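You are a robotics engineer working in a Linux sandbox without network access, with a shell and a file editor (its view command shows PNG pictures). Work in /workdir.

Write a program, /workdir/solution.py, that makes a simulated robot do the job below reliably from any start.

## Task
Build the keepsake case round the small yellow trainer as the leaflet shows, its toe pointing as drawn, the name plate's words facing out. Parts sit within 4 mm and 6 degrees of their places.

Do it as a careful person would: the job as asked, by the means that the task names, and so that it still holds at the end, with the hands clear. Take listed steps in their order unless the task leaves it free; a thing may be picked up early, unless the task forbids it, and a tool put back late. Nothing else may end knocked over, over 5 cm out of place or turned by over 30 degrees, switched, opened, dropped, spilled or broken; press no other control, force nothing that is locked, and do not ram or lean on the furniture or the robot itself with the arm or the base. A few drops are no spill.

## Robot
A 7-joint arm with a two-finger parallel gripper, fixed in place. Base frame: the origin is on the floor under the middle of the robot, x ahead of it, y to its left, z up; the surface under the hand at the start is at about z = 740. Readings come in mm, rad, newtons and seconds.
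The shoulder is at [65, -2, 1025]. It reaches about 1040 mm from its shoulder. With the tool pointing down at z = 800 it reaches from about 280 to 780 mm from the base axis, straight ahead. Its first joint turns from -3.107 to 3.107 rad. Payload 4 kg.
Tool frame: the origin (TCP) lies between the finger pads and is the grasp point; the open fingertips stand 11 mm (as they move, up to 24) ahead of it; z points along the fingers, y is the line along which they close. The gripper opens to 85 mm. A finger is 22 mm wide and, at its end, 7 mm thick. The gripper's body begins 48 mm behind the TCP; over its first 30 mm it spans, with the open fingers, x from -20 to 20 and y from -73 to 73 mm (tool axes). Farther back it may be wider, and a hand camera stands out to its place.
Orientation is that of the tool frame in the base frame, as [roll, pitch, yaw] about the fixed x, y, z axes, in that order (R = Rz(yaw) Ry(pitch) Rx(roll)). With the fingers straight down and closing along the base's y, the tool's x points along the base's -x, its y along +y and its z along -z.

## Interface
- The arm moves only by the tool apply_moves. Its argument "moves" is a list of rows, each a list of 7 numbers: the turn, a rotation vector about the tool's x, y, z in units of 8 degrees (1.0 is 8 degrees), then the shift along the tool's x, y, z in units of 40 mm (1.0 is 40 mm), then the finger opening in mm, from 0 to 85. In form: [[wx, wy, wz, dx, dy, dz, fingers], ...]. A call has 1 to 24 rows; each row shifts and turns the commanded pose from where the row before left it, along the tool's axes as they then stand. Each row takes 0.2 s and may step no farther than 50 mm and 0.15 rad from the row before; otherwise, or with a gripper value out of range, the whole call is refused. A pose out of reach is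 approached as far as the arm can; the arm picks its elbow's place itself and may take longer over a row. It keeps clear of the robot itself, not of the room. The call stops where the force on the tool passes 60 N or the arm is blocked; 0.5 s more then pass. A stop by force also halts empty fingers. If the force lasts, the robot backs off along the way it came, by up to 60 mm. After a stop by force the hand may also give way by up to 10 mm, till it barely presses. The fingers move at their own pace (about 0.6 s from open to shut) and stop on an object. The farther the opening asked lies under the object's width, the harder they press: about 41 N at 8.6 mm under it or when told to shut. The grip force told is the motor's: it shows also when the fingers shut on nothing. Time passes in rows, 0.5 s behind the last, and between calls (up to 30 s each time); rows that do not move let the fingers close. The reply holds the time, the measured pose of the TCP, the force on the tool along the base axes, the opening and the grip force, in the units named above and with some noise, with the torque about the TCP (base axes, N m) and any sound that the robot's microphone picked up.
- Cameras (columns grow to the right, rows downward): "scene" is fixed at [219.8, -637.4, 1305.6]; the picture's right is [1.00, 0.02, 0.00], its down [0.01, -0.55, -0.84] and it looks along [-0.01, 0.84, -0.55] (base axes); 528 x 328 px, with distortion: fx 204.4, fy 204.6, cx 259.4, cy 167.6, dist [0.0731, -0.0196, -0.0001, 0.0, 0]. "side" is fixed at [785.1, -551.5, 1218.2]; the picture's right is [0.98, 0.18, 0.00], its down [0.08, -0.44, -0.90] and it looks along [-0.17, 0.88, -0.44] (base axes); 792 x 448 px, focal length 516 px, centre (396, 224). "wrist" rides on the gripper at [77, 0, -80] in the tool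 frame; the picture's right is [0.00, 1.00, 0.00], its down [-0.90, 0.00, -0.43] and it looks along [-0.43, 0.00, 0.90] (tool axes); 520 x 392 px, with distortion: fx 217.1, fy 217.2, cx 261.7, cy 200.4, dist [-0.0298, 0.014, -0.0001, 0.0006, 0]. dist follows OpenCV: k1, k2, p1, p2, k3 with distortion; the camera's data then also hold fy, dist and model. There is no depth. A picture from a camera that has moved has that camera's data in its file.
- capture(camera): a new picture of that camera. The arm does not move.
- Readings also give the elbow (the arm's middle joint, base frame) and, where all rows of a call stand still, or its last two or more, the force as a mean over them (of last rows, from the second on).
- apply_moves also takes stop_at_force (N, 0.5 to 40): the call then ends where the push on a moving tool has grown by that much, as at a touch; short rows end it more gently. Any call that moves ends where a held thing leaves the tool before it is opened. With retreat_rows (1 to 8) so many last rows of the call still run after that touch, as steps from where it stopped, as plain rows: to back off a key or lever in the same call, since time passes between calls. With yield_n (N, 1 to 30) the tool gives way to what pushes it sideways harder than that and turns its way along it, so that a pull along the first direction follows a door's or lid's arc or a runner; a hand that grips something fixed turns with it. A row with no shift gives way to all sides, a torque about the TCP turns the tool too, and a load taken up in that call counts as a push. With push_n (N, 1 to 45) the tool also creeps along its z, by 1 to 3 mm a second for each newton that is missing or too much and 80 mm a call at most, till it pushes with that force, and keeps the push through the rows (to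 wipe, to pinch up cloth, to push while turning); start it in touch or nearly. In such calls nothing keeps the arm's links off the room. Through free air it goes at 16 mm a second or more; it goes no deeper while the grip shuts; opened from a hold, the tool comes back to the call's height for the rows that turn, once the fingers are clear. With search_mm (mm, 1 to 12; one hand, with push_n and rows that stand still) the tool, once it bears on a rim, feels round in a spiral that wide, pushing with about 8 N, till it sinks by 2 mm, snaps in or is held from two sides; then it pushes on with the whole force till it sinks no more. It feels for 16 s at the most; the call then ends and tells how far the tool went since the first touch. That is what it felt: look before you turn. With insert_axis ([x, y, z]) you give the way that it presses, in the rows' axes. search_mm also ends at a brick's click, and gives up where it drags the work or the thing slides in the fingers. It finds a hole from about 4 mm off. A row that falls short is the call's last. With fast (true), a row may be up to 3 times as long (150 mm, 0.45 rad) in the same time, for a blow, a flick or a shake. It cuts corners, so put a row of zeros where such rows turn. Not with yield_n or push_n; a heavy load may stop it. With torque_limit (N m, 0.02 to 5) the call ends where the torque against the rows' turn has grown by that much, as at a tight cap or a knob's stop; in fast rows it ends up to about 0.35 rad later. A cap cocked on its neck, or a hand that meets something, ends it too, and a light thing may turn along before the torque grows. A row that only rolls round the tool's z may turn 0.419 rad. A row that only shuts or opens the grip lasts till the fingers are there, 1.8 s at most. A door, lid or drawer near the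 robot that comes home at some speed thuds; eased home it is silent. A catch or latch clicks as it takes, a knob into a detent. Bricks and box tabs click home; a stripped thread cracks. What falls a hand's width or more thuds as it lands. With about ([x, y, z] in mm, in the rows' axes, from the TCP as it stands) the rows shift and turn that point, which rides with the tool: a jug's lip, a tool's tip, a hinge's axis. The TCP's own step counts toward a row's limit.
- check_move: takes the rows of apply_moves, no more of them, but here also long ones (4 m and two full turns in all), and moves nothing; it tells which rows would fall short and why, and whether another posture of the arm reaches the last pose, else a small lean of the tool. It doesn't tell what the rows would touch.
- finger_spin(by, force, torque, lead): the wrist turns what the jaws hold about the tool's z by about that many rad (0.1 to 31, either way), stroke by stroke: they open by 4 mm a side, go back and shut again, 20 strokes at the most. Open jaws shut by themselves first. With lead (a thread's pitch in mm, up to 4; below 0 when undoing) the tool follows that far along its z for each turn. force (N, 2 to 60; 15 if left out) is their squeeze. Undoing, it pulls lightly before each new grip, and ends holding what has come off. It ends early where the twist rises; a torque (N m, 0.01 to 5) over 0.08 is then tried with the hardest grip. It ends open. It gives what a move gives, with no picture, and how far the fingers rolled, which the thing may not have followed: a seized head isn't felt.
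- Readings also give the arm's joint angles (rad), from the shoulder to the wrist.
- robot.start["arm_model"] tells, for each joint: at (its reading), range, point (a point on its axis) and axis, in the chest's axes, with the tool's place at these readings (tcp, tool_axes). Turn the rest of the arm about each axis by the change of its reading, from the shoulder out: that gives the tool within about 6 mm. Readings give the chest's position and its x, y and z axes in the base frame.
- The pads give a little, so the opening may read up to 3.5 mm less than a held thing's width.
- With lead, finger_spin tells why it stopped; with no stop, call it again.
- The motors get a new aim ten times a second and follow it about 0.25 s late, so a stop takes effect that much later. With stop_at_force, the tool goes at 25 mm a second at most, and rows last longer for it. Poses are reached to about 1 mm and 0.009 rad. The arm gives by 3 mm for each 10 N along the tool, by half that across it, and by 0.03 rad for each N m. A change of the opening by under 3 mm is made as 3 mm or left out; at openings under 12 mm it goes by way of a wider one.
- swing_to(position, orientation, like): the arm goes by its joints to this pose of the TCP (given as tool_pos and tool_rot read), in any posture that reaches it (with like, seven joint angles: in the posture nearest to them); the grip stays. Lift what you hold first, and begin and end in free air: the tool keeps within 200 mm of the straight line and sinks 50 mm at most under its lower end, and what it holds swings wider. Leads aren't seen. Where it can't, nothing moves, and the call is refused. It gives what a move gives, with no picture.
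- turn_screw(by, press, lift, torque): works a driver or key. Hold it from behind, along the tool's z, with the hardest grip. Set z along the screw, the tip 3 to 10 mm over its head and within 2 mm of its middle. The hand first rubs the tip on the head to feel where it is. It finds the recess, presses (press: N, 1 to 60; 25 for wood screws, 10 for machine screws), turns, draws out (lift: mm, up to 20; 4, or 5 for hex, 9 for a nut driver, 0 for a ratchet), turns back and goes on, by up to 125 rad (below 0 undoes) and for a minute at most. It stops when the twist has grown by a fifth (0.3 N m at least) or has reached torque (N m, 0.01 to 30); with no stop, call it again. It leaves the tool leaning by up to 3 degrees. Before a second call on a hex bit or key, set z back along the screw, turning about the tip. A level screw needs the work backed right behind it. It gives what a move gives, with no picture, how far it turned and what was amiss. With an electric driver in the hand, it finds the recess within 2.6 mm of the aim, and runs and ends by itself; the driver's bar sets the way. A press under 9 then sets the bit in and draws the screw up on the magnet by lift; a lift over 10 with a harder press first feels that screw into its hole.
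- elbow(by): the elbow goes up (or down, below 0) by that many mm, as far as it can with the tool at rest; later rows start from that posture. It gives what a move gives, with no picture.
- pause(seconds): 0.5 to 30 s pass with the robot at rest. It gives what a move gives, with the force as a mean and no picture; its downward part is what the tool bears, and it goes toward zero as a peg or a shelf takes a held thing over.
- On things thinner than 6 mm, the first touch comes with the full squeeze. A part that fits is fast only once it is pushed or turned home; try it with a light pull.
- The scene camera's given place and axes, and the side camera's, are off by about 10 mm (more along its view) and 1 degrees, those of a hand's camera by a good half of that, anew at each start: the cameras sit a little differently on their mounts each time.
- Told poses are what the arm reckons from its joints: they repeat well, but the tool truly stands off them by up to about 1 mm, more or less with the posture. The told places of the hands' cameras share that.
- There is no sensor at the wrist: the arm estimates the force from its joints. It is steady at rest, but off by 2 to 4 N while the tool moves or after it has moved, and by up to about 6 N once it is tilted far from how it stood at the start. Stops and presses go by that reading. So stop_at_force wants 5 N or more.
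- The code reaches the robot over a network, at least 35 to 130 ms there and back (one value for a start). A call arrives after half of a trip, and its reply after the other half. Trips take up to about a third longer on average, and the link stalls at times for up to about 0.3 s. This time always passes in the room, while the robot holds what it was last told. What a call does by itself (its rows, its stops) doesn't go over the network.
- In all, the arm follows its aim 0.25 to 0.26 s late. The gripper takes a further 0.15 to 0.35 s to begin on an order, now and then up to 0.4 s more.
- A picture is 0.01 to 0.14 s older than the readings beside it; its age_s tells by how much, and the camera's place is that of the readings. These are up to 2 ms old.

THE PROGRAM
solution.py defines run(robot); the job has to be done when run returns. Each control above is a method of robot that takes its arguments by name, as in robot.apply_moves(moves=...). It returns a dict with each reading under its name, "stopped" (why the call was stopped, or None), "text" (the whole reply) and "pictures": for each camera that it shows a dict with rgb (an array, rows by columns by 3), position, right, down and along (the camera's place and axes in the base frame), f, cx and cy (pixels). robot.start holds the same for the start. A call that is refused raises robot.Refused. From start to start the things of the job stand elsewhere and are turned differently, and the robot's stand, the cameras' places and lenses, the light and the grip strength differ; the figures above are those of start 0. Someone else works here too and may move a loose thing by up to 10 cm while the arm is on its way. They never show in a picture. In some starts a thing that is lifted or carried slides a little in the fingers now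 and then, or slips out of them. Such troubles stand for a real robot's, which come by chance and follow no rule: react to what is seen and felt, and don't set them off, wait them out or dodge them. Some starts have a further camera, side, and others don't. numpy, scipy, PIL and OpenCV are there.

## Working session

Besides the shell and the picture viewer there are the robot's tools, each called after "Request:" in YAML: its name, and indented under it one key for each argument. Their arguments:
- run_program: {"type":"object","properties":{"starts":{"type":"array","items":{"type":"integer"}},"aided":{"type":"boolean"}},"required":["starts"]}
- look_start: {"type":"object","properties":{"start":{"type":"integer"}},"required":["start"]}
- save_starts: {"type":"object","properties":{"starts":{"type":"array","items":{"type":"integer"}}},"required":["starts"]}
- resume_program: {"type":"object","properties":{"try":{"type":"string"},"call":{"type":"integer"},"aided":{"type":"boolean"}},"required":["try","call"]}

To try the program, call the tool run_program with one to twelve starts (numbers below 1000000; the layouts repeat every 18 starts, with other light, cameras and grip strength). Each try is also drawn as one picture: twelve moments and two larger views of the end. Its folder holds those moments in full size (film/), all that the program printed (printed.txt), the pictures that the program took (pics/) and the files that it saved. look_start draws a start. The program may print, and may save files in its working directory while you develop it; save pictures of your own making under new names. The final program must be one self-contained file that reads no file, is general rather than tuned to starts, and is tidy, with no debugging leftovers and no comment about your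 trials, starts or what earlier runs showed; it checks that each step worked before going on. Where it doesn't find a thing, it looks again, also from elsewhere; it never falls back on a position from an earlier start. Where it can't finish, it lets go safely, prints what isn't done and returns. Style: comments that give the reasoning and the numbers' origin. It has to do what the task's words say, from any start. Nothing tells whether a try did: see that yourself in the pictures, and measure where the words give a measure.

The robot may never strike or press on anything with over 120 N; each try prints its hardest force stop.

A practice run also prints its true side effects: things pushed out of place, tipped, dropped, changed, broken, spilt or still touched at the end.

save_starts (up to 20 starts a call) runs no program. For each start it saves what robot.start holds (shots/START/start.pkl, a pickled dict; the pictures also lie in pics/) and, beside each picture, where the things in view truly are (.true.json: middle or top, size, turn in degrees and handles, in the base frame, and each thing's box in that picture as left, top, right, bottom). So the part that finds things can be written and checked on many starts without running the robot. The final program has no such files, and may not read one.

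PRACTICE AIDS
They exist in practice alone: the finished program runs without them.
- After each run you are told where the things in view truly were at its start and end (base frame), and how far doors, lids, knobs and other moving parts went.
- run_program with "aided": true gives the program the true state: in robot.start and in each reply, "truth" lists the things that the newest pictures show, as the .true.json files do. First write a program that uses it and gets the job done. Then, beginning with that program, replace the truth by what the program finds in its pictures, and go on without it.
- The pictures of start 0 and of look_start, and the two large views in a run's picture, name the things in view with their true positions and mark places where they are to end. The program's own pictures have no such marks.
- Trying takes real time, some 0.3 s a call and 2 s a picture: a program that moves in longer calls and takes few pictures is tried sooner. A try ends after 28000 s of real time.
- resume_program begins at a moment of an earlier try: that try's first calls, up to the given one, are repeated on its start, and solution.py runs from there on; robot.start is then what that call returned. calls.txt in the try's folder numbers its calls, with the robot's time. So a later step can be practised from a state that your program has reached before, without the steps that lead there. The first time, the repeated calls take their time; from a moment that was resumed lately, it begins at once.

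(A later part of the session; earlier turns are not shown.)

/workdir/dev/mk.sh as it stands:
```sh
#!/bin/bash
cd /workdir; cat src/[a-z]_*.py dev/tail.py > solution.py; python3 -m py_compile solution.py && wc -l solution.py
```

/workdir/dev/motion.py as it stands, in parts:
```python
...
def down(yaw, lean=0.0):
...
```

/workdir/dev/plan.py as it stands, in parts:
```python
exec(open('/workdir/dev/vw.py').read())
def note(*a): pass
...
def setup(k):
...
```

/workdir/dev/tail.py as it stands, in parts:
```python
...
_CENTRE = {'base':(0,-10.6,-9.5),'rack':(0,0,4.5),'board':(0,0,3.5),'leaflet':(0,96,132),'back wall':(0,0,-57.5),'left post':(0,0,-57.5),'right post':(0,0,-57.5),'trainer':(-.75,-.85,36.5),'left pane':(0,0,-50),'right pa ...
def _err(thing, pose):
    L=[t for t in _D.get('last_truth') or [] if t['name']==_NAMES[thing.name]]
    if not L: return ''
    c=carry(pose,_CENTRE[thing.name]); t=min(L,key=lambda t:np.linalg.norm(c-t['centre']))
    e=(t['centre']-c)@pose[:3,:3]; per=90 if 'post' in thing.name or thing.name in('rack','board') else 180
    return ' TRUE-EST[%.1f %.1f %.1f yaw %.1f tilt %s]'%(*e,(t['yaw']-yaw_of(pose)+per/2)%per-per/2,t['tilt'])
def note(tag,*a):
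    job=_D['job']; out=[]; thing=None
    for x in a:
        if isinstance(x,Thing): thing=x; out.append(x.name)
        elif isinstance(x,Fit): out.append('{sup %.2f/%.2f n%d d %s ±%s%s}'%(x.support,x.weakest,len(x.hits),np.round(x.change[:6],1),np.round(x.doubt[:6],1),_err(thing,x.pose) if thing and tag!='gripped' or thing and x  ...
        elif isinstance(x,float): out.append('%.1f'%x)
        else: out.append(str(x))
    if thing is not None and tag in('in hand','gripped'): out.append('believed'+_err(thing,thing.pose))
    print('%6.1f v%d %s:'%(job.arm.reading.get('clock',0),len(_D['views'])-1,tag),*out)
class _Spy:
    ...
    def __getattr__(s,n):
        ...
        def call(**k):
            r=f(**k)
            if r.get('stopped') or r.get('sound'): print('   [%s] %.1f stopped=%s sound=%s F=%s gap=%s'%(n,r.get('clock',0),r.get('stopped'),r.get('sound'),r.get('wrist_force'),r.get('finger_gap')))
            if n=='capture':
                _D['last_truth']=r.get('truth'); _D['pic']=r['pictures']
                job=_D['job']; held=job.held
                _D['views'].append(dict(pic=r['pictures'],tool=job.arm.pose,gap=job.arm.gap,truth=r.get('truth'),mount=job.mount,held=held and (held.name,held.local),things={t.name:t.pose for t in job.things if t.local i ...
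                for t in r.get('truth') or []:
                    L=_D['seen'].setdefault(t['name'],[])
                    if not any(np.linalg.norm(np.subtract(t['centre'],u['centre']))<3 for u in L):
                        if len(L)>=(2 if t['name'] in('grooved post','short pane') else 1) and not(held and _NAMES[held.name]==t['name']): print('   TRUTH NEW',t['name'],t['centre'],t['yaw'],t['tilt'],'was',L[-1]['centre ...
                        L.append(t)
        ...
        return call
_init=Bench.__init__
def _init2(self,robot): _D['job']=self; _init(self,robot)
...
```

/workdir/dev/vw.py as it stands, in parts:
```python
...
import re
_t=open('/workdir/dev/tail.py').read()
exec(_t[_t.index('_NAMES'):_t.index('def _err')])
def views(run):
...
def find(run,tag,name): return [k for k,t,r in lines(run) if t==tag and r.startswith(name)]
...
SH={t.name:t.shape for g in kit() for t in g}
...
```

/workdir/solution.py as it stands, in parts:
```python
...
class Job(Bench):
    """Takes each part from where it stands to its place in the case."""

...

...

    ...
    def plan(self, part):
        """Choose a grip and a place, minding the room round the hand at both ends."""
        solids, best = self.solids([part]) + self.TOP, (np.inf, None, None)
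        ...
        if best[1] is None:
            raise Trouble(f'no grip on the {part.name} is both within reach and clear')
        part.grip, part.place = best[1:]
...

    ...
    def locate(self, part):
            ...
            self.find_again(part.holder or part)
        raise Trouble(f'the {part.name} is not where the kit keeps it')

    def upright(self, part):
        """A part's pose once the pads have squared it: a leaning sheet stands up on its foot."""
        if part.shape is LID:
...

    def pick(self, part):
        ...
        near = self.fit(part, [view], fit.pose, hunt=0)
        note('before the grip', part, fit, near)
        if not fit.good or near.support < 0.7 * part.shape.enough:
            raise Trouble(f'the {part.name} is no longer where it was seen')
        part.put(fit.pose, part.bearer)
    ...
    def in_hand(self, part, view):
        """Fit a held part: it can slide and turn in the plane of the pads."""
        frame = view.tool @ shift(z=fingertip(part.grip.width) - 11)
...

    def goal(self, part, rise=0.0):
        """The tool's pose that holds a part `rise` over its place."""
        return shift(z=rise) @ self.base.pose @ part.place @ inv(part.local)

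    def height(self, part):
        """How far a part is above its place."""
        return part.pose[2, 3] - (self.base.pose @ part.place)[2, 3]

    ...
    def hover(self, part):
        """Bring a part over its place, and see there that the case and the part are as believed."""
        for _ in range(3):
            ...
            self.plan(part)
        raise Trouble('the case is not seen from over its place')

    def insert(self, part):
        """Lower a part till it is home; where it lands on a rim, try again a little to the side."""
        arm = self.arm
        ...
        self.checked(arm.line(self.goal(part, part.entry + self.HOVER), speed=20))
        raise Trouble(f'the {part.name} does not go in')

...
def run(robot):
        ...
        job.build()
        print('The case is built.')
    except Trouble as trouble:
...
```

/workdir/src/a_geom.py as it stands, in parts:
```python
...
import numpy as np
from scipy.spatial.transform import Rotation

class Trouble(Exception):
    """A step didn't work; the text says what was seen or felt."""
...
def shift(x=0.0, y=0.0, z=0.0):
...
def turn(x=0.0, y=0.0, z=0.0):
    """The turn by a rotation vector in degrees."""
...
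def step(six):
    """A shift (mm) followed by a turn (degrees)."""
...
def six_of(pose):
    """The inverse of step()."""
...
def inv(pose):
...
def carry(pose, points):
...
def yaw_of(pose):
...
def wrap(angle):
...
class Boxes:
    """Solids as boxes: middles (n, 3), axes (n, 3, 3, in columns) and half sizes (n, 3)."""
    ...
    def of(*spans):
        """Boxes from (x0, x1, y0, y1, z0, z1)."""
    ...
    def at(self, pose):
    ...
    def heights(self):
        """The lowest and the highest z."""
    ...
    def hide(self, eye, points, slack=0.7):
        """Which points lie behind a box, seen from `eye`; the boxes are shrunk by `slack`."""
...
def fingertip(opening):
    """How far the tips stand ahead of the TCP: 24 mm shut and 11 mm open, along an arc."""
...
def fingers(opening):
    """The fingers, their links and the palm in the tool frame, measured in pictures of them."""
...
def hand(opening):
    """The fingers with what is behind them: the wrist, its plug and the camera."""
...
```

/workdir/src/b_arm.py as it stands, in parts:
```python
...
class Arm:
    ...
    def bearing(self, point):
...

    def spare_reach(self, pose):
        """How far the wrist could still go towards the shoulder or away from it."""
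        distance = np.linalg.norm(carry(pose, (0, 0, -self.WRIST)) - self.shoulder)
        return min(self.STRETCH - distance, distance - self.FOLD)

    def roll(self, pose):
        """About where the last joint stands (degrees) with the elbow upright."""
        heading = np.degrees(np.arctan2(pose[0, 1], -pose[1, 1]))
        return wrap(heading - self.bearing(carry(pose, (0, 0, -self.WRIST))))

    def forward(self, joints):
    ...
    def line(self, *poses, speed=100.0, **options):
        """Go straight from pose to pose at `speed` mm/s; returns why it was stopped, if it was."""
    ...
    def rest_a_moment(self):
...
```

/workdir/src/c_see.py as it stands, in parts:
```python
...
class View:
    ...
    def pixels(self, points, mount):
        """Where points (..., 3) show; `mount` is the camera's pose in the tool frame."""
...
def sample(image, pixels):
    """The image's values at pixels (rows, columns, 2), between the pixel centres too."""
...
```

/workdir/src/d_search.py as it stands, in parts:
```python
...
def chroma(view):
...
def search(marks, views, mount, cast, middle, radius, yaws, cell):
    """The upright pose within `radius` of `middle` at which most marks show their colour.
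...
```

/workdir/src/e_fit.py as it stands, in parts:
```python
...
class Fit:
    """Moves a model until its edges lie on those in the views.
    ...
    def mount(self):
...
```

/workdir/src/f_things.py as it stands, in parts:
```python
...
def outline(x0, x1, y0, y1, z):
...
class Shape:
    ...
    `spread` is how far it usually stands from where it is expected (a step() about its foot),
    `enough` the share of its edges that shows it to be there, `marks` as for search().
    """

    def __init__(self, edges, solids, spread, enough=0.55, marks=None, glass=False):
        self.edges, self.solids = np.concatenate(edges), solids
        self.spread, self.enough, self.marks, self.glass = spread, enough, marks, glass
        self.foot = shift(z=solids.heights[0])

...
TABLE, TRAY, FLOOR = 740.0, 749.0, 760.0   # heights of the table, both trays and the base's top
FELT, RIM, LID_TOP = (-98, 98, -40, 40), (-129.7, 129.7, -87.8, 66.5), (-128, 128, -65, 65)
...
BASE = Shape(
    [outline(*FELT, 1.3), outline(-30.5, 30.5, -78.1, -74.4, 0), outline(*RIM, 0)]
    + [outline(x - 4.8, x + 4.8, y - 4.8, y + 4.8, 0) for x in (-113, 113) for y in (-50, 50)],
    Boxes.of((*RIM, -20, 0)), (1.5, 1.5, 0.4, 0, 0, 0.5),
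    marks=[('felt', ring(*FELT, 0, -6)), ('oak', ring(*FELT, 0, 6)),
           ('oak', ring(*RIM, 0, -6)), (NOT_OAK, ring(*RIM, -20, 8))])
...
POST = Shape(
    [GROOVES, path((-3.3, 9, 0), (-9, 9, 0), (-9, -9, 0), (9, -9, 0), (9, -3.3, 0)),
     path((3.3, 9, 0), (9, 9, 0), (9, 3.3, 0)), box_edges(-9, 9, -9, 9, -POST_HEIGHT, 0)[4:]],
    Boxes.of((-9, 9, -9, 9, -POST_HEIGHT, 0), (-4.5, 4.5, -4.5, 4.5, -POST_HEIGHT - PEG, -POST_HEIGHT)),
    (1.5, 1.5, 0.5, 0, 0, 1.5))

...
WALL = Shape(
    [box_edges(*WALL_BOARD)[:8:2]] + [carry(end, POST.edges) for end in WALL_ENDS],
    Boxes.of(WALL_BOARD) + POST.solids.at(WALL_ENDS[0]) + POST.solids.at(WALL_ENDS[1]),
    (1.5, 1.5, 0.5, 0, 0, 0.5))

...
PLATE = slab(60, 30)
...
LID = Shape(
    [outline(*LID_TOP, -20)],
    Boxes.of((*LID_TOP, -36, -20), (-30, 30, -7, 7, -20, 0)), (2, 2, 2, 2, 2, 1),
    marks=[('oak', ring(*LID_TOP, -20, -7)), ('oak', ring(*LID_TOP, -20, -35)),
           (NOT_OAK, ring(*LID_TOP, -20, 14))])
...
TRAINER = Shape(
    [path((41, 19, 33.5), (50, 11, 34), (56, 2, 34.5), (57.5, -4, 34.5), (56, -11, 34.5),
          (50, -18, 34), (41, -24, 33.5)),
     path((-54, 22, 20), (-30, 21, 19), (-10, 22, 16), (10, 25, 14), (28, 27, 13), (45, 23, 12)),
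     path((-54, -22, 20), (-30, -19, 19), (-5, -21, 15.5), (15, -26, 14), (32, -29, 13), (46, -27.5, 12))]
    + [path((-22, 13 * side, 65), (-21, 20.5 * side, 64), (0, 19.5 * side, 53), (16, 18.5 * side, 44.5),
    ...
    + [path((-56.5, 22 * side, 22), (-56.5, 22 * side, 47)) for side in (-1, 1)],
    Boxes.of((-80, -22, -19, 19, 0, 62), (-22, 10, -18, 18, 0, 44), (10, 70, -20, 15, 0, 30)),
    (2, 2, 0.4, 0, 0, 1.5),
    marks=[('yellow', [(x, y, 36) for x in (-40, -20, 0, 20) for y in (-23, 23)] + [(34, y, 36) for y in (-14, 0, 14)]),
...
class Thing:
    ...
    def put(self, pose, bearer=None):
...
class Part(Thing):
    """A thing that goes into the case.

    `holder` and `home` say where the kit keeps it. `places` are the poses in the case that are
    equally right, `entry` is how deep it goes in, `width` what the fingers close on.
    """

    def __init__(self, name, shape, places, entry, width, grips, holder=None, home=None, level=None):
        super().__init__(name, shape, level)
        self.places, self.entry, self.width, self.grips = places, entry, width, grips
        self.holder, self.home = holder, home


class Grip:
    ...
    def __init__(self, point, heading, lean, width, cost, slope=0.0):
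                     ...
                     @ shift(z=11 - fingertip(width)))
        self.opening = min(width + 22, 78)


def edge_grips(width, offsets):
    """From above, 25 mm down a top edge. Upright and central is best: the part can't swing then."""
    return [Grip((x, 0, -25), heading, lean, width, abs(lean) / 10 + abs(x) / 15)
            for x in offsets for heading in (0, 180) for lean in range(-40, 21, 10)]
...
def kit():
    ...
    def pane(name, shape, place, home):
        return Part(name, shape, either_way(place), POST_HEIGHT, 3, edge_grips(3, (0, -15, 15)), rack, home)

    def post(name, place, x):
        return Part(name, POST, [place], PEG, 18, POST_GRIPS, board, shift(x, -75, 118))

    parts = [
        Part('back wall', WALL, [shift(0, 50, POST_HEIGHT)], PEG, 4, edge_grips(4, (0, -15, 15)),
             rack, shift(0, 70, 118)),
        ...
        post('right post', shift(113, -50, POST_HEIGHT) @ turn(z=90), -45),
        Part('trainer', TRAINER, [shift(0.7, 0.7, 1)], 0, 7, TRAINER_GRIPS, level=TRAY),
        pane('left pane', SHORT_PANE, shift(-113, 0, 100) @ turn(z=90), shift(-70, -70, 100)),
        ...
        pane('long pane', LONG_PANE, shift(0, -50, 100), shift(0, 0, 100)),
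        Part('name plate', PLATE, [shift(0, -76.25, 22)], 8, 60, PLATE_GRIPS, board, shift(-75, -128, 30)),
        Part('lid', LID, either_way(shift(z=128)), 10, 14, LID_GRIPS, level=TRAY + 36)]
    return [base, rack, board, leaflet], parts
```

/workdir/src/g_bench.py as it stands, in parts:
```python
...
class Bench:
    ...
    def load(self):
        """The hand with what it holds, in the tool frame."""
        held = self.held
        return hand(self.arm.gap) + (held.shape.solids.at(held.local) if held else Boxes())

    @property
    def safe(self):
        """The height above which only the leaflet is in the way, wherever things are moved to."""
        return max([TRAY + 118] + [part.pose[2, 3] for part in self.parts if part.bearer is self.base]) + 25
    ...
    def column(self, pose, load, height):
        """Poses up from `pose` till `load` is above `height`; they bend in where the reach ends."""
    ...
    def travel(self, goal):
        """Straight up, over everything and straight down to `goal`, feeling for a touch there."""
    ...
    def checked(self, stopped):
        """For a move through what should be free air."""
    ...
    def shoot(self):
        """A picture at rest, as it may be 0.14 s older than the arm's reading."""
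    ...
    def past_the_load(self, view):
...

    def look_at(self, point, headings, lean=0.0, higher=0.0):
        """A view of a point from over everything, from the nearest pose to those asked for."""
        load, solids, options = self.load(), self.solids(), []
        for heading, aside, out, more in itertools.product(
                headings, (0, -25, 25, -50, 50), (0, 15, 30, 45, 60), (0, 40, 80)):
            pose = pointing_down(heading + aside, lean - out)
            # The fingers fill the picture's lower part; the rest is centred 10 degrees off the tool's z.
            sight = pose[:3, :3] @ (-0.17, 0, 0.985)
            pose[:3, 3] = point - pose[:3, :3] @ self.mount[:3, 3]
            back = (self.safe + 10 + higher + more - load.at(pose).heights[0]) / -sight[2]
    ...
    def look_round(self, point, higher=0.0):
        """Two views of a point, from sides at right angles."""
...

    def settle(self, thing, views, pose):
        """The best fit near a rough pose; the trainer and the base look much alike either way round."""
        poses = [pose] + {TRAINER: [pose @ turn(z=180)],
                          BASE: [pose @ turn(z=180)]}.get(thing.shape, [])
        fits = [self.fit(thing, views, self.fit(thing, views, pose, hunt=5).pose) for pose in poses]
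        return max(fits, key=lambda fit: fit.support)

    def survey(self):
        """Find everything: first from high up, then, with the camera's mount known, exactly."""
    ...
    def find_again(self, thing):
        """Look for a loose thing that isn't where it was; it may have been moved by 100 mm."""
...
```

View /tmp/a.png

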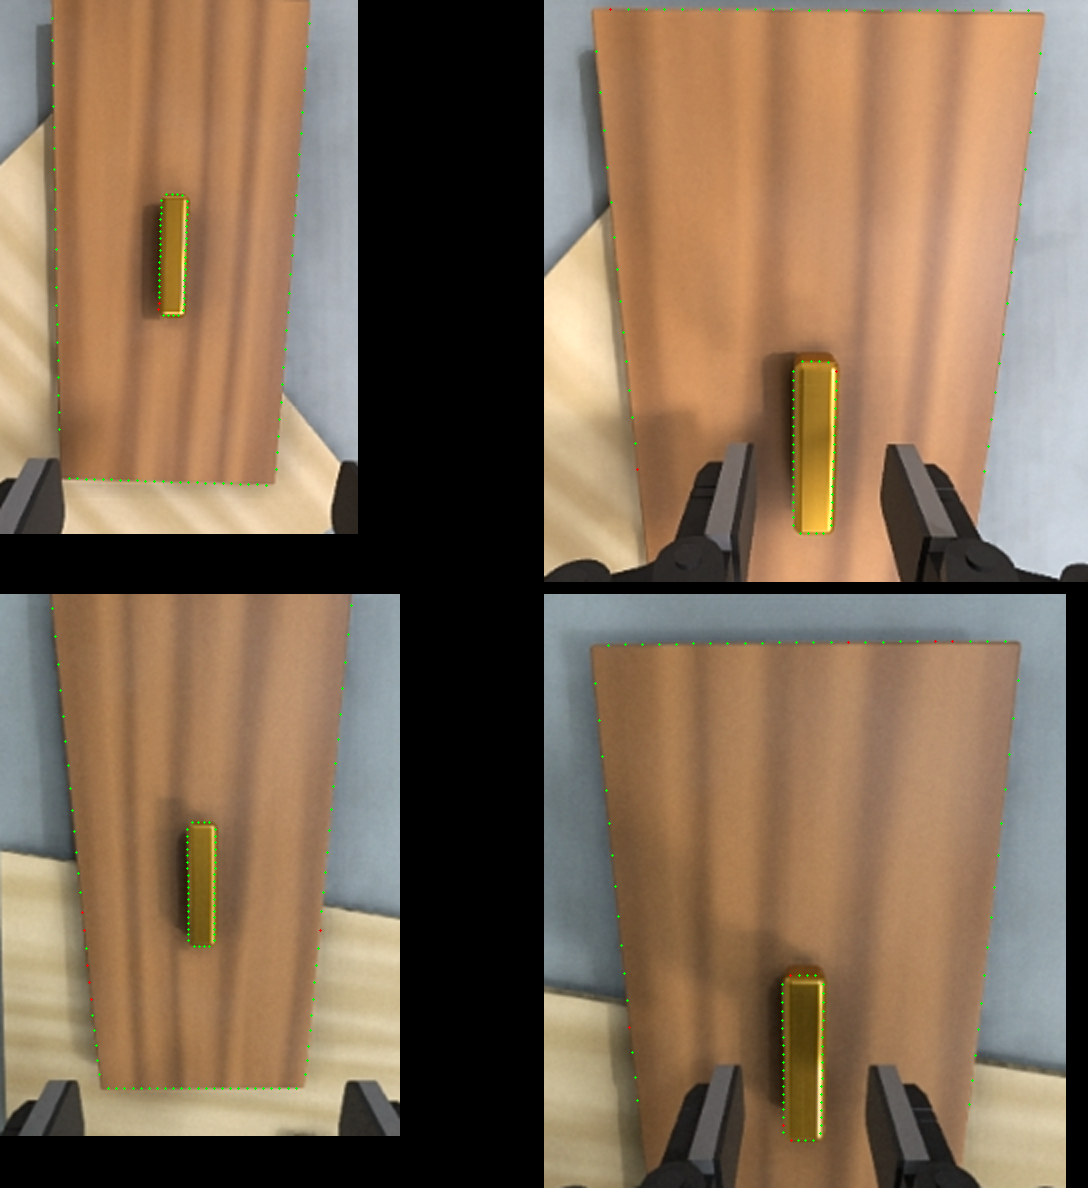

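```bash
cd /workdir && cp -r src src_v1 && python3 - <<'EOF'
def sub(f,a,b):
    s=open(f).read(); assert s.count(a)==1,(f,a,s.count(a)); open(f,'w').write(s.replace(a,b))
f='src/b_arm.py'
sub(f,'''    def spare_reach(self, pose):
        """How far the wrist could still go towards the shoulder or away from it."""
        distance = np.linalg.norm(carry(pose, (0, 0, -self.WRIST)) - self.shoulder)
        return min(self.STRETCH - distance, distance - self.FOLD)

    def roll(self, pose):
        """About where the last joint stands (degrees) with the elbow upright."""
        heading = np.degrees(np.arctan2(pose[0, 1], -pose[1, 1]))
        return wrap(heading - self.bearing(carry(pose, (0, 0, -self.WRIST))))
''','''    def wrist(self, poses):
        """From the shoulder to the wrist joint, for one pose or an array of them."""
        return poses[..., :3, 3] - self.WRIST * poses[..., :3, 2] - self.shoulder

    def spare_reach(self, poses):
        """How far the wrist could still go towards the shoulder or away from it."""
        distance = np.linalg.norm(self.wrist(poses), axis=-1)
        return np.minimum(self.STRETCH - distance, distance - self.FOLD)

    def roll(self, poses):
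        """About where the last joint stands (degrees) with the elbow upright."""
        wrist = self.wrist(poses)
        return wrap(np.degrees(np.arctan2(poses[..., 0, 1], -poses[..., 1, 1])
                               - np.arctan2(wrist[..., 1], wrist[..., 0])))

    def strain(self, poses, rise):
        """A cost for working at poses and up to `rise` above them; infinite beyond the limits."""
        spare = np.minimum(self.spare_reach(poses), self.spare_reach(shift(z=rise) @ poses))
        roll = np.abs(self.roll(poses))
        cost = np.maximum(0, 30 - spare) / 8 + np.maximum(0, roll - 125) / 12 + roll / 300
        # Swinging the elbow relieves the last joint, but not when the arm is nearly straight.
        return np.where((spare < 0) | (roll > 168) | (roll > 155) & (spare < 40), np.inf, cost)
''')
f='src/f_things.py'
sub(f,'''    `enough` the share of its edges that shows it to be there, `marks` as for search().
    """

    def __init__(self, edges, solids, spread, enough=0.55, marks=None, glass=False):
        self.edges, self.solids = np.concatenate(edges), solids
        self.spread, self.enough, self.marks, self.glass = spread, enough, marks, glass
''','''    `enough` the share of its edges that shows it to be there, `marks` as for search(), `twins`
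    the turns that leave it looking much the same, though it isn't.
    """

    def __init__(self, edges, solids, spread, enough=0.55, marks=None, twins=(), glass=False):
        self.edges, self.solids, self.spread = np.concatenate(edges), solids, spread
        self.enough, self.marks, self.twins, self.glass = enough, marks, twins, glass
''')
sub(f,"Boxes.of((*RIM, -20, 0)), (1.5, 1.5, 0.4, 0, 0, 0.5),","Boxes.of((*RIM, -20, 0)), (1.5, 1.5, 0.4, 0, 0, 0.5), twins=[180],")
sub(f,"(1.5, 1.5, 0.5, 0, 0, 1.5))","(1.5, 1.5, 0.3, 0, 0, 1.5), twins=[90, 180, 270])")
sub(f,"    (1.5, 1.5, 0.5, 0, 0, 0.5))","    (1.5, 1.5, 0.3, 0, 0, 0.5), twins=[180])")
sub(f,"[outline(*LID_TOP, -20)],","[outline(*LID_TOP, -20), outline(-29.5, 29.5, -6.5, 6.5, -0.7)],")
sub(f,"""(10, 70, -20, 15, 0, 30)),
    (2, 2, 0.4, 0, 0, 1.5),""","""(10, 70, -20, 15, 0, 30),
             (-84, -76, -8, 8, 0, 73)),
    (2, 2, 0.4, 0, 0, 1.5), twins=[180],""")
sub(f,"Part('trainer', TRAINER, [shift(0.7, 0.7, 1)], 0, 7,","Part('trainer', TRAINER, [shift(0.7, 0.7, 1)], 20, 7,")
sub(f,'''    `holder` and `home` say where the kit keeps it. `places` are the poses in the case that are
    equally right, `entry` is how deep it goes in, `width` what the fingers close on.
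    """

    def __init__(self, name, shape, places, entry, width, grips, holder=None, home=None, level=None):
        super().__init__(name, shape, level)
        self.places, self.entry, self.width, self.grips = places, entry, width, grips
        self.holder, self.home = holder, home
''','''    `places` are the poses in the case that are equally right, `entry` is how deep it goes in.
    `holder` and `home` say where the kit keeps it.
    """

    def __init__(self, name, shape, places, entry, grips, holder=None, home=None, level=None):
        super().__init__(name, shape, level)
        self.places, self.entry, self.grips = places, entry, grips
        self.holder, self.home = holder, home
        self.grip = self.place = None   # as chosen by Job.plan()
        self.taken_from = None          # the pose and the bearer before it was last picked up
        self.as_gripped = None          # how it looked in the fingers before it was lifted
''')
s=open(f).read()
for a,b in (("POST_HEIGHT, 3, edge","POST_HEIGHT, edge"),("PEG, 18, POST","PEG, POST"),("PEG, 4, edge","PEG, edge"),("20, 7, TRAINER","20, TRAINER"),("8, 60, PLATE","8, PLATE"),("10, 14, LID","10, LID")):
    assert a in s,a; s=s.replace(a,b)
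open(f,'w').write(s)

f='src/g_bench.py'
sub(f,'''        held = self.held
        if held and self.arm.gap < held.grip.width - 2.5:
            held.put(held.pose)
            raise Trouble(f'the {held.name} slipped out of the fingers')
''','''        held = self.held
        if held and ('left the tool' in (stopped or '') or self.arm.gap < held.grip.width - 3.5):
            note('slipped', held, six_of(held.pose), six_of(held.taken_from[0]))
            held.put(*held.taken_from)
            raise Trouble(f'the {held.name} slipped out of the fingers')
''')
sub(f,'''        load, solids, options = self.load(), self.solids(), []
        for heading''','''        load, solids, options, gaze = self.load(), self.solids(), [], self.gaze()
        for heading''')
sub(f,'''            # The fingers fill the picture's lower part; the rest is centred 10 degrees off the tool's z.
            sight = pose[:3, :3] @ (-0.17, 0, 0.985)
''','''            sight = pose[:3, :3] @ gaze
''')
sub(f,'''    def look_at(self''','''    def gaze(self):
        """The camera's best line of sight past the fingers and what they hold, in the tool frame."""
        # The fingers fill the picture's lower part; the rest is centred 10 degrees off the tool's z.
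        lines = np.array([turn(y=out)[:3, :3] @ turn(x=aside)[:3, 2] for out, aside in (
            (-10, 0), (-3, 0), (4, 0), (10, 0), (-10, 40), (-10, -40))])
        held, eye = self.held, self.mount[:3, 3]
        if held is None:
            return lines[0]
        return lines[held.shape.solids.at(held.local).hide(eye, eye + 300 * lines, slack=-8).argmin()]

    def look_at(self''')
sub(f,'''    def settle(self, thing, views, pose):
        """The best fit near a rough pose; the trainer and the base look much alike either way round."""
        poses = [pose] + {TRAINER: [pose @ turn(z=180)],
                          BASE: [pose @ turn(z=180)]}.get(thing.shape, [])
        fits = [self.fit(thing, views, self.fit(thing, views, pose, hunt=5).pose) for pose in poses]
        return max(fits, key=lambda fit: fit.support)
''','''    def settle(self, thing, views, pose, hunt=5.0):
        """The best fit near a rough pose, or near one of its twins if that is clearly better."""
        fits = [self.fit(thing, views, self.fit(thing, views, pose @ turn(z=angle), hunt).pose, hunt - 3)
                for angle in (0, *thing.shape.twins)]
        note('twins', thing.name, [round(float(fit.support), 2) for fit in fits])
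        return max(fits, key=lambda fit: fit.support + 0.1 * (fit is fits[0]))

    def confirm(self, thing, views):
        """Whether the base or a tray is about where it was; if so, it is measured afresh."""
        fit = self.fit(thing, views)
        note('confirm', thing, fit)
        if fit.good:
            thing.put(shift(*fit.pose[:2, 3], thing.level) @ turn(z=yaw_of(fit.pose)))
        return fit.good
''')
EOF
cat > src/h_job.py <<'EOF'

# --------------------------------------------------------------------------- the job

class Job(Bench):
    """Takes each part from where it stands to its place in the case."""

    LIFT = 28.0    # out of a holder, whose rails are 18 mm high, with room to spare
    HOVER = 12.0   # over the point where a part begins to go in
    # A hole draws a part in from about 1.3 mm off, so these offsets cover nearly 4 mm all round.
    NUDGES = [(0, 0)] + [turn(z=360 * k / count)[:2, 0] * radius
                         for radius, count in ((1.3, 6), (2.6, 10)) for k in range(count)]

    # ---- choosing a grip

    def costs(self, part, cases):
        """The (grip, place) pairs, and how awkward each is for the arm with the case at `cases`."""
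        pairs = list(itertools.product([part.grip] if part is self.held else part.grips, part.places))
        taking = [grip.cost + (0 if part is self.held else self.arm.strain(part.pose @ grip.pose, self.LIFT))
                  for grip, _ in pairs]
        tools = cases[..., None, :, :] @ np.array([place @ grip.pose for grip, place in pairs])
        return pairs, taking + self.arm.strain(tools, part.entry + self.HOVER)

    def plan(self, part):
        """Choose a grip and a place, minding the room round the hand at both ends."""
        solids, best, choice = self.solids([part]) + self.TOP, np.inf, None
        pairs, costs = self.costs(part, self.base.pose)
        for k in np.argsort(costs):
            if costs[k] >= best:
                break
            grip, place = pairs[k]
            shape = hand(grip.opening) + fingers(grip.width)
            ends = [self.base.pose @ place] + ([] if part is self.held else [part.pose])
            room = min(shape.at(pose).gap(solids, 15) for end in ends
                       for pose in self.column(end @ grip.pose, shape, self.safe))
            if room > 1.5 and costs[k] + 12 / room < best:
                best, choice = costs[k] + 12 / room, pairs[k]
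        if choice is None:
            raise Trouble(f'no grip on the {part.name} is both within reach and clear')
        part.grip, part.place = choice
        note('plan', part, round(float(best), 1), six_of(part.grip.pose))

    def handy_case(self):
        """Where the base should stand for all its places to be well within reach."""
        case = self.base.pose
        outward = turn(z=self.arm.bearing(case[:3, 3]))[:3, :3]
        grid = np.arange(-120, 61, 6), np.arange(-30, 31, 15), np.arange(-32, 33, 4)
        moves = np.array(list(itertools.product(*grid)))

        def moved(move):
            return shift(*outward @ (*move[:2], 0)) @ case @ turn(z=move[2])

        cases = np.array([moved(move) for move in moves])
        # A cost of 5 is still easy. A slide may end a step of the grid short, so those count too.
        strain = sum(np.clip(self.costs(part, cases)[1].min(1) - 5, 0, 100) for part in self.parts
                     if part.bearer is not self.base and part is not self.held)
        strain = maximum_filter(strain.reshape([len(ticks) for ticks in grid]), (3, 1, 3)).ravel()
        # Beyond 5 cm or 30 degrees the base would count as out of place: only as a last resort.
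        way, yaw = np.hypot(moves[:, 0], moves[:, 1]), np.abs(moves[:, 2])
        effort = (way + yaw > 0) + way / 30 + yaw / 20 + 20 * ((way > 44) | (yaw > 26))
        solids = self.solids([self.base] + [part for part in self.parts if part.bearer is self.base])
        for move in moves[np.argsort(strain + effort)]:
            if not move.any() or min(BASE.solids.at(moved(move * share)).gap(solids) for share in (1, 0.5)) > 6:
                return moved(move)

    # ---- taking

    def locate(self, part):
        """Measure a part where it stands, after making sure of what it stands in; returns the views."""
        for _ in range(3):
            if part.holder and part.bearer is part.holder:
                part.put(part.holder.pose @ part.home, part.holder)
            point, yaw = part.shape.solids.at(part.pose).middle[0], yaw_of(part.pose)
            if part.bearer is None:
                views = self.look_round(point)
            else:
                views = [self.look_at(point, [yaw - 90, yaw + 90], -45 if part.shape is PLATE else 0)]
            if part.bearer is None or self.confirm(part.bearer, views):
                fit = self.settle(part, views, part.pose, 3)
                note('located', part, fit)
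                if fit.good:
                    part.put(fit.pose, part.bearer)
                    if part.shape is PLATE and self.faces_back(part, views[0]):
                        part.put(part.pose @ turn(z=180), part.bearer)
                    return views
            self.find_again(part.bearer or part)
        raise Trouble(f'the {part.name} is not where the kit keeps it')

    def faces_back(self, plate, view):
        """Whether the words are on the plate's +y side: they stand on grey, its back is bare brass."""
        side = np.sign(carry(inv(plate.pose), view.eye(self.mount))[1])
        face = [[(x, 1.5 * side, z) for x in range(-20, 21, 2)] for z in range(-15, -6, 2)]
        yellow = np.median(sample(chroma(view), view.pixels(carry(plate.pose, face), self.mount))[..., 1])
        note('brass', side, round(float(yellow - self.cast[1]), 2), carry(inv(plate.pose), view.eye(self.mount)))
        return False and (yellow - self.cast[1] > 0.8) == (side < 0)

    def upright(self, part):
        """A part's pose once the pads have squared it: a leaning sheet stands up on its foot."""
        if part.shape is LID:
            return part.pose
        foot = part.pose @ part.shape.foot
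        return shift(*foot[:3, 3]) @ turn(z=yaw_of(foot)) @ inv(part.shape.foot)

    def pick(self, part):
        """Take a part by the planned grip and lift it clear of what it stood in."""
        arm = self.arm
        views = self.locate(part)
        self.plan(part)
        grip, shape = part.grip, hand(part.grip.opening)
        above = part.shape.solids.at(part.pose).heights[1] + 15
        arm.fingers(grip.opening)
        self.travel(self.column(self.upright(part) @ grip.pose, shape, above)[-1])
        # A last look, from close by: it may have been moved while the arm was on its way.
        view = self.shoot()
        fit = self.fit(part, views + [view], hunt=0)
        near = self.fit(part, [view], fit.pose, hunt=0)
        note('before the grip', part, fit, near)
        if not (fit.good and near.support > 0.8 * part.shape.enough):
            raise Trouble(f'the {part.name} is no longer where it was seen')
        part.put(fit.pose, part.bearer)
        self.checked(arm.line(*self.column(self.upright(part) @ grip.pose, shape, above)[::-1],
                              speed=40, stop_at_force=8))
        arm.fingers(max(0, grip.width - 15))
        arm.rest_a_moment()
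        gap = arm.gap
        if not max(grip.width - 3.5, 0.8) < gap < grip.width + 2:
            arm.fingers(grip.opening)
            raise Trouble(f'the fingers shut to {gap} mm on the {part.name}')
        part.taken_from = self.upright(part), part.bearer
        # The pads centre the part and square it; only in their plane does it stay as it stood.
        off = six_of(inv(arm.pose) @ self.upright(part) @ grip.pose) * (1, 0, 1, 0, 1, 0)
        part.put(arm.pose @ step(off) @ inv(grip.pose), arm)
        fit = self.in_hand(part, self.shoot())
        part.as_gripped = fit.change[:6] if fit.support > 0.6 else np.zeros(6)
        note('gripped', part, gap, off, fit)
        self.checked(arm.line(shift(z=self.LIFT) @ arm.aim, speed=30))

    # ---- placing

    def in_hand(self, part, view):
        """Fit a held part: it can slide and turn in the plane of the pads."""
        frame = view.tool @ shift(z=fingertip(part.grip.width) - 11)
        return Fit(part.shape.edges, part.shape.solids, view.tool @ part.local, Boxes(), [view], self.mount,
                   frame, (3, 0.3, 3, 0.3, 3, 0.3), hunt=4)

    def follow_slide(self, part, view):
        """Allow for a slide in the fingers. Set against the fit at the grip, the model's errors cancel."""
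        fit = self.in_hand(part, view)
        slide = (fit.change[:6] - part.as_gripped) * (1, 0, 1, 0, 1, 0)
        note('in hand', part, slide, fit)
        # The camera sees a pane edge-on and the trainer squashed: those are left to touch.
        if part.shape.glass or part.shape is TRAINER or fit.support < 0.6:
            return False
        if not (np.abs(slide) > 1 + 2 * fit.doubt[:6]).any():
            return False
        note('SLID', part, slide)
        part.put(fit.frame @ step(slide) @ inv(fit.frame) @ part.pose, self.arm)
        return True

    def goal(self, part, rise=0.0):
        """The tool's pose that holds a part `rise` over its place."""
        return shift(z=rise) @ self.base.pose @ part.place @ inv(part.local)

    def height(self, part):
        """How far a part is above its place."""
        return part.pose[2, 3] - (self.base.pose @ part.place)[2, 3]

    def see_case(self, sides=(-90, 90)):
        """A view of the case from over its middle, in which it is measured or from which it is sought."""
        for _ in range(2):
            view = self.look_at(self.base.pose[:3, 3], yaw_of(self.base.pose) + np.array(sides))
            if self.confirm(self.base, [view]):
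                return view
            self.find_again(self.base)
        raise Trouble('the case is not seen')

    def hover(self, part):
        """Bring a part over its place, and see there that the case and the part are as believed."""
        if part.shape is LID:   # it will hide the whole case
            self.see_case((0, 90, 180, 270))
        for _ in range(4):
            self.plan(part)
            self.travel(self.goal(part, part.entry + self.HOVER))
            view = self.shoot()
            self.checked(None)
            self.follow_slide(part, view)
            if part.shape is LID or self.confirm(self.base, [self.past_the_load(view)]):
                return
            self.find_again(self.base)
        raise Trouble('the case is not seen from over its place')

    def lower(self, goal, speed):
        """Move a held part till it is there or meets something; the reading is up to 4 N off."""
        self.arm.line(goal, speed=speed, stop_at_force=9)
        self.checked(None)

    def insert(self, part):
        """Lower a part till it is home; where it lands on a rim, try again a little to the side."""
        arm = self.arm
        # Halfway between the rim and home, which leaves room for a slide that wasn't seen.
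        inside = min(part.entry / 2, 12)
        rise = part.entry + 6
        for nudge in self.NUDGES:
            aside = shift(*nudge)
            self.lower(aside @ self.goal(part, rise), 15)
            arm.rest_a_moment()
            # The joints stop a little short of their aim, and stay so on the way down.
            aside = shift(*(arm.aim - arm.pose)[:2, 3] * 0.7) @ aside
            self.lower(aside @ self.goal(part, part.entry - 7), 8)
            note('entry', part, nudge, self.height(part), arm.force)
            if not arm.reading['stopped'] or self.height(part) < inside:
                # 2 mm beyond its place the arm presses with about 3 N.
                self.lower(aside @ self.goal(part, -2), 20 if part.entry > 20 else 8)
                note('home', part, self.height(part), arm.force)
                if self.height(part) < inside:
                    return
            rise = max(rise, min(self.height(part) + 4, part.entry + self.HOVER))
            self.checked(arm.line(shift(z=rise - self.height(part)) @ arm.aim, speed=20))
        raise Trouble(f'the {part.name} does not go in')

    def draw_case_near(self, wall):
        """Slide the base by its wall, still in the hand, where some of its places are hard to reach."""
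        for _ in range(2):
            move = self.handy_case() @ inv(self.base.pose)
            note('handy', six_of(inv(self.base.pose) @ move @ self.base.pose))
            if np.allclose(move, np.eye(4)):
                return
            self.arm.line(move @ self.arm.aim, speed=15, stop_at_force=20)
            case = wall.pose @ inv(wall.place)
            self.base.put(shift(*case[:2, 3], FLOOR) @ turn(z=yaw_of(case)))
            return

    def release(self, part, pose, bearer):
        """Let go of a part that rests at `pose`, and rise clear of it."""
        arm = self.arm
        part.put(pose, bearer)
        arm.fingers(part.grip.width + 12)
        clear = part.shape.solids.at(pose).heights[1] + 25
        self.checked(arm.line(*self.column(arm.aim, self.load(), clear)[1:], speed=50))

    def verify(self, part):
        """See that a part sits in its place, with a millimetre and two degrees to spare."""
        views = []
        for sides in ((-90, 90), (0, 180)):
            views.append(self.see_case(sides))
            fit = self.fit(part, views)
            off = six_of(inv(part.pose) @ fit.pose)
            note('placed', part, fit, off)
            if fit.good and np.linalg.norm(off[:3]) < 3 and np.linalg.norm(off[3:]) < 4:
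                return
        if fit.good:
            part.put(fit.pose, self.base)
        raise Trouble(f'the {part.name} is not seen in its place')

    def put_back(self):
        """Set what is in the hand down where it was taken from."""
        part = self.held
        pose, bearer = part.taken_from
        self.travel(shift(z=self.LIFT) @ pose @ inv(part.local))
        self.lower(shift(z=-2) @ pose @ inv(part.local), 10)
        self.release(part, pose, bearer)

    def build_in(self, part, attempts=6):
        """One step of the leaflet; after a trouble it goes on from whatever state things are in."""
        for attempt in range(attempts):
            try:
                # What failed twice in one grip gets a new one.
                if self.held and attempt % 2 == 0:
                    self.put_back()
                if not self.held:
                    self.pick(part)
                self.hover(part)
                self.insert(part)
                if part.shape is WALL:
                    self.draw_case_near(part)
                self.release(part, self.base.pose @ part.place, self.base)
                return self.verify(part)
            except Trouble as trouble:
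                print(f'Trouble with the {part.name}: {trouble}.')
        raise Trouble(f'the {part.name} could not be put in')

    def stand_clear(self):
        """Leave nothing in the hand, and the hand above everything."""
        try:
            if self.held:
                self.put_back()
            self.arm.line(*self.column(self.arm.aim, self.load(), self.safe + 10)[1:])
        except Trouble as trouble:
            print(f'While clearing up: {trouble}.')


def run(robot):
    job = Job(robot)
    to_do = list(job.parts)
    try:
        job.survey()
        while to_do:
            job.build_in(to_do[0])
            to_do.pop(0)
        print('The case is built.')
    except Trouble as trouble:
        print(f'Stopped: {trouble}. Not in place: {", ".join(part.name for part in to_do)}.')
    job.stand_clear()
EOF
sed -i 's/^from scipy.spatial.transform/from scipy.ndimage import maximum_filter\nfrom scipy.spatial.transform/' src/a_geom.py
python3 - <<'EOF'
s=open('/workdir/dev/tail.py').read()
s=s.replace("def _err(","_LOG=open('log.txt','w')\ndef _log(*a): print(*a,file=_LOG,flush=True)\ndef _err(",1)
s=s.replace("    print('%6.1f v%d %s:'","    (print if tag in('SLID','slipped') else id if 0 else (lambda *a:0))(tag,*out)\n    _log('%6.1f v%d %s:'")
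s=s.replace("print('   [%s]","_log('   [%s]").replace("print('   TRUTH NEW'","_log('   TRUTH NEW'")
s=s.replace("_init=Bench","_print=print\ndef print(*a,file=None,**k):\n    _print(*a,file=_LOG,flush=True)\n    if file is None: _print(*a)\n_init=Bench").replace("_print=print","import builtins; _print=builtins.print")
open('/workdir/dev/tail.py','w').write(s)
s=open('/workdir/dev/vw.py').read().replace("_t.index('def _err')","_t.index('_LOG=')"); open('/workdir/dev/vw.py','w').write(s)
EOF
bash dev/mk.sh; cat > dev/t.py <<'EOF'
exec(open('/workdir/dev/plan.py').read())
last={}
def note(tag,*a): last['c']=a[1]
for k in range(18):
    j=setup(k); out=[]; t=time.time()
    for p in j.parts:
        try: j.plan(p); out.append('%.1f'%last['c'])
        except Trouble as e: out.append(p.name+' FAIL'); p.place=p.places[0]
        p.put(j.base.pose@p.place,j.base)
        if p.shape is WALL:
            c=j.handy_case(); d=six_of(inv(j.base.pose)@c); out.append('MOVE %.0f mm %.0f deg'%(np.linalg.norm(d[:2]),d[5])); j.base.put(c@turn(z=-2*np.sign(round(d[5]))))
    print(k,'%.1fs'%(time.time()-t),' | '.join(out))
EOF
python3 dev/t.py
```

```text
1359 solution.py
0 1.0s 4.3 | MOVE 18 mm 0 deg | 1.2 | 0.9 | 2.7 | 4.0 | 1.1 | 1.1 | 3.0 | 2.5
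1 0.9s 0.9 | MOVE 0 mm -0 deg | 0.9 | 1.2 | 1.3 | 1.5 | 1.1 | 1.1 | 3.0 | 2.0
2 1.0s 0.9 | MOVE 42 mm 0 deg | 1.1 | 4.3 | 2.8 | 1.5 | 3.6 | 1.2 | 3.0 | 4.7
3 1.0s 4.2 | MOVE 12 mm 16 deg | 3.7 | 1.1 | 4.2 | 8.9 | 1.0 | 1.1 | 2.9 | 3.9
4 1.0s 0.9 | MOVE 36 mm 20 deg | 1.1 | 6.0 | 2.7 | 1.5 | 5.4 | 1.2 | 3.1 | 2.7
5 0.9s 1.2 | MOVE 0 mm -0 deg | 1.4 | 1.2 | 1.1 | 1.4 | 1.2 | 1.3 | 4.8 | 2.9
6 0.9s 0.9 | MOVE 0 mm 0 deg | 1.1 | 2.2 | 1.2 | 1.4 | 2.1 | 1.2 | 3.1 | 2.6
7 0.9s 4.4 | MOVE 0 mm 20 deg | 2.3 | 1.0 | 2.8 | 6.8 | 1.0 | 1.2 | 2.9 | 2.6
8 0.8s 0.9 | MOVE 30 mm 0 deg | 1.2 | 5.2 | 5.5 | 1.4 | 2.0 | 1.2 | 4.1 | 5.5
9 0.9s 3.6 | MOVE 0 mm 0 deg | 2.1 | 1.0 | 1.3 | 1.6 | 1.1 | 1.1 | 3.0 | 1.9
10 0.9s 3.9 | MOVE 0 mm 0 deg | 1.2 | 1.0 | 1.3 | 2.1 | 1.1 | 1.1 | 3.0 | 3.1
11 0.9s 0.9 | MOVE 0 mm 0 deg | 1.0 | 1.3 | 1.3 | 2.3 | 1.2 | 1.2 | 3.0 | 1.1
12 0.7s 0.9 | MOVE 0 mm 0 deg | 1.1 | 1.3 | 1.3 | 1.5 | 1.1 | 1.2 | 3.0 | 2.6
13 0.7s 2.3 | MOVE 0 mm 0 deg | 1.4 | 1.0 | 1.2 | 1.4 | 1.4 | 1.4 | 2.6 | 3.3
14 0.9s 0.9 | MOVE 0 mm -0 deg | 1.1 | 1.3 | 1.2 | 1.5 | 1.1 | 1.2 | 3.1 | 1.9
15 0.8s 3.5 | MOVE 0 mm 0 deg | 1.2 | 1.0 | 1.4 | 1.5 | 1.0 | 1.2 | 2.9 | 1.3
16 0.8s 1.2 | MOVE 0 mm 0 deg | 1.5 | 1.1 | 1.3 | 1.4 | 0.9 | 1.2 | 2.8 | 3.4
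17 0.7s 3.3 | MOVE 0 mm -0 deg | 1.4 | 1.0 | 1.3 | 1.6 | 1.1 | 1.1 | 3.0 | 1.9
```

```bash
cd /workdir && python3 - <<'EOF'
def sub(f,a,b):
    s=open(f).read(); assert s.count(a)==1,(f,a,s.count(a)); open(f,'w').write(s.replace(a,b))
f='src/h_job.py'
sub(f,"""        # A cost of 5 is still easy. A slide may end a step of the grid short, so those count too.
        strain = sum(np.clip(self.costs(part, cases)[1].min(1) - 5, 0, 100) for part in self.parts""","""        # A cost of 4 is still easy. A slide may end a step of the grid short, so those count too.
        strain = sum(np.clip(self.costs(part, cases)[1].min(1) - 4, 0, 100) for part in self.parts""")
sub(f,"effort = (way + yaw > 0) + way / 30 + yaw / 20 +","effort = (way + yaw > 0) + way / 60 + yaw / 40 +")
sub(f,"""        for _ in range(2):
            move = self.handy_case() @ inv(self.base.pose)
            note('handy', six_of(inv(self.base.pose) @ move @ self.base.pose))
            if np.allclose(move, np.eye(4)):
                return
            self.arm.line(move @ self.arm.aim, speed=15, stop_at_force=20)
            case = wall.pose @ inv(wall.place)
            self.base.put(shift(*case[:2, 3], FLOOR) @ turn(z=yaw_of(case)))
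            return
""","""        move = self.handy_case() @ inv(self.base.pose)
        note('handy', six_of(inv(self.base.pose) @ move @ self.base.pose))
        if not np.allclose(move, np.eye(4)):
            self.arm.line(move @ self.arm.aim, speed=15, stop_at_force=20)
            case = wall.pose @ inv(wall.place)
            self.base.put(shift(*case[:2, 3], FLOOR) @ turn(z=yaw_of(case)))
""")
EOF
python3 dev/t.py | grep -v "MOVE 0 mm -\?0 deg"; bash dev/mk.sh; grep -h "gripped: .*pane" runs/013_start5/printed.txt | head -0; grep -h -A0 "gap" runs/013_start5/calls.txt | head -3; python3 - <<'EOF'
exec(open('/workdir/dev/vw.py').read())
for run in ['012_start1']+['013_start%d'%k for k in (5,9,11,12)]:
    V=views(run); print([(n[:6],V[find(run,'gripped',n)[0]].d['gap']) for n in SH if find(run,'gripped',n)])
EOF
```

```text
0 0.6s 4.3 | MOVE 18 mm 0 deg | 1.2 | 0.9 | 2.7 | 4.0 | 1.1 | 1.1 | 3.0 | 2.5
2 0.6s 0.9 | MOVE 42 mm 8 deg | 1.1 | 3.8 | 2.8 | 1.4 | 3.3 | 1.2 | 3.1 | 4.7
3 0.6s 4.2 | MOVE 24 mm 20 deg | 3.4 | 1.1 | 3.1 | 5.0 | 1.0 | 1.1 | 2.9 | 4.0
4 0.6s 0.9 | MOVE 42 mm 20 deg | 1.1 | 5.3 | 2.7 | 1.5 | 4.7 | 1.2 | 3.1 | 2.7
7 0.8s 4.4 | MOVE 0 mm 24 deg | 2.3 | 1.0 | 2.8 | 5.6 | 1.0 | 1.2 | 2.8 | 2.7
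8 0.8s 0.9 | MOVE 42 mm 0 deg | 1.2 | 3.8 | 5.5 | 1.4 | 1.2 | 1.2 | 4.1 | 5.5
1356 solution.py
[('back w', 3.9), ('left p', 17.9), ('right ', 18.3), ('traine', 7.0), ('left p', 2.7), ('right ', 2.7), ('long p', 2.7), ('name p', 60.1), ('lid', 14.0)]
[('back w', 4.1), ('left p', 18.1), ('right ', 18.1), ('traine', 7.3), ('left p', 2.7), ('right ', 2.7), ('long p', 2.7), ('name p', 59.9), ('lid', 59.9)]
[('back w', 4.0), ('left p', 18.0), ('right ', 18.0), ('traine', 7.2), ('left p', 2.9), ('right ', 2.9), ('long p', 2.9), ('name p', 59.9), ('lid', 14.0)]
[('back w', 4.0), ('left p', 18.0), ('right ', 18.0), ('traine', 7.2), ('left p', 2.8), ('right ', 2.8), ('long p', 2.8), ('name p', 60.0), ('lid', 14.0)]
[('back w', 3.9), ('left p', 17.9), ('right ', 17.9), ('traine', 7.4), ('left p', 2.7), ('right ', 2.7), ('long p', 2.7), ('name p', 60.1), ('lid', 14.0)]
```

```bash
cd /workdir && cat > dev/ed.py <<'EOF'
def sub(f,a,b):
    f='/workdir/src/'+f if not f.startswith('/') else f
    s=open(f).read(); assert s.count(a)==1,(f,a,s.count(a)); open(f,'w').write(s.replace(a,b))
EOF
python3 - <<'EOF'
exec(open('/workdir/dev/ed.py').read())
sub('f_things.py',"        self.opening = min(width + 22, 78)\n","""        self.opening = min(width + 22, 78)

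    def holds(self, gap):
        \"\"\"Whether the fingers are on the part; the pads may give by 3.5 mm, empty they read under 1.\"\"\"
        return max(self.width - 3.5, 1.0) < gap < self.width + 2
""")
sub('g_bench.py',"self.arm.gap < held.grip.width - 3.5","not held.grip.holds(self.arm.gap)")
sub('h_job.py',"if not max(grip.width - 3.5, 0.8) < gap < grip.width + 2:","if not grip.holds(gap):")
EOF
bash dev/mk.sh
```

```text
1360 solution.py
```

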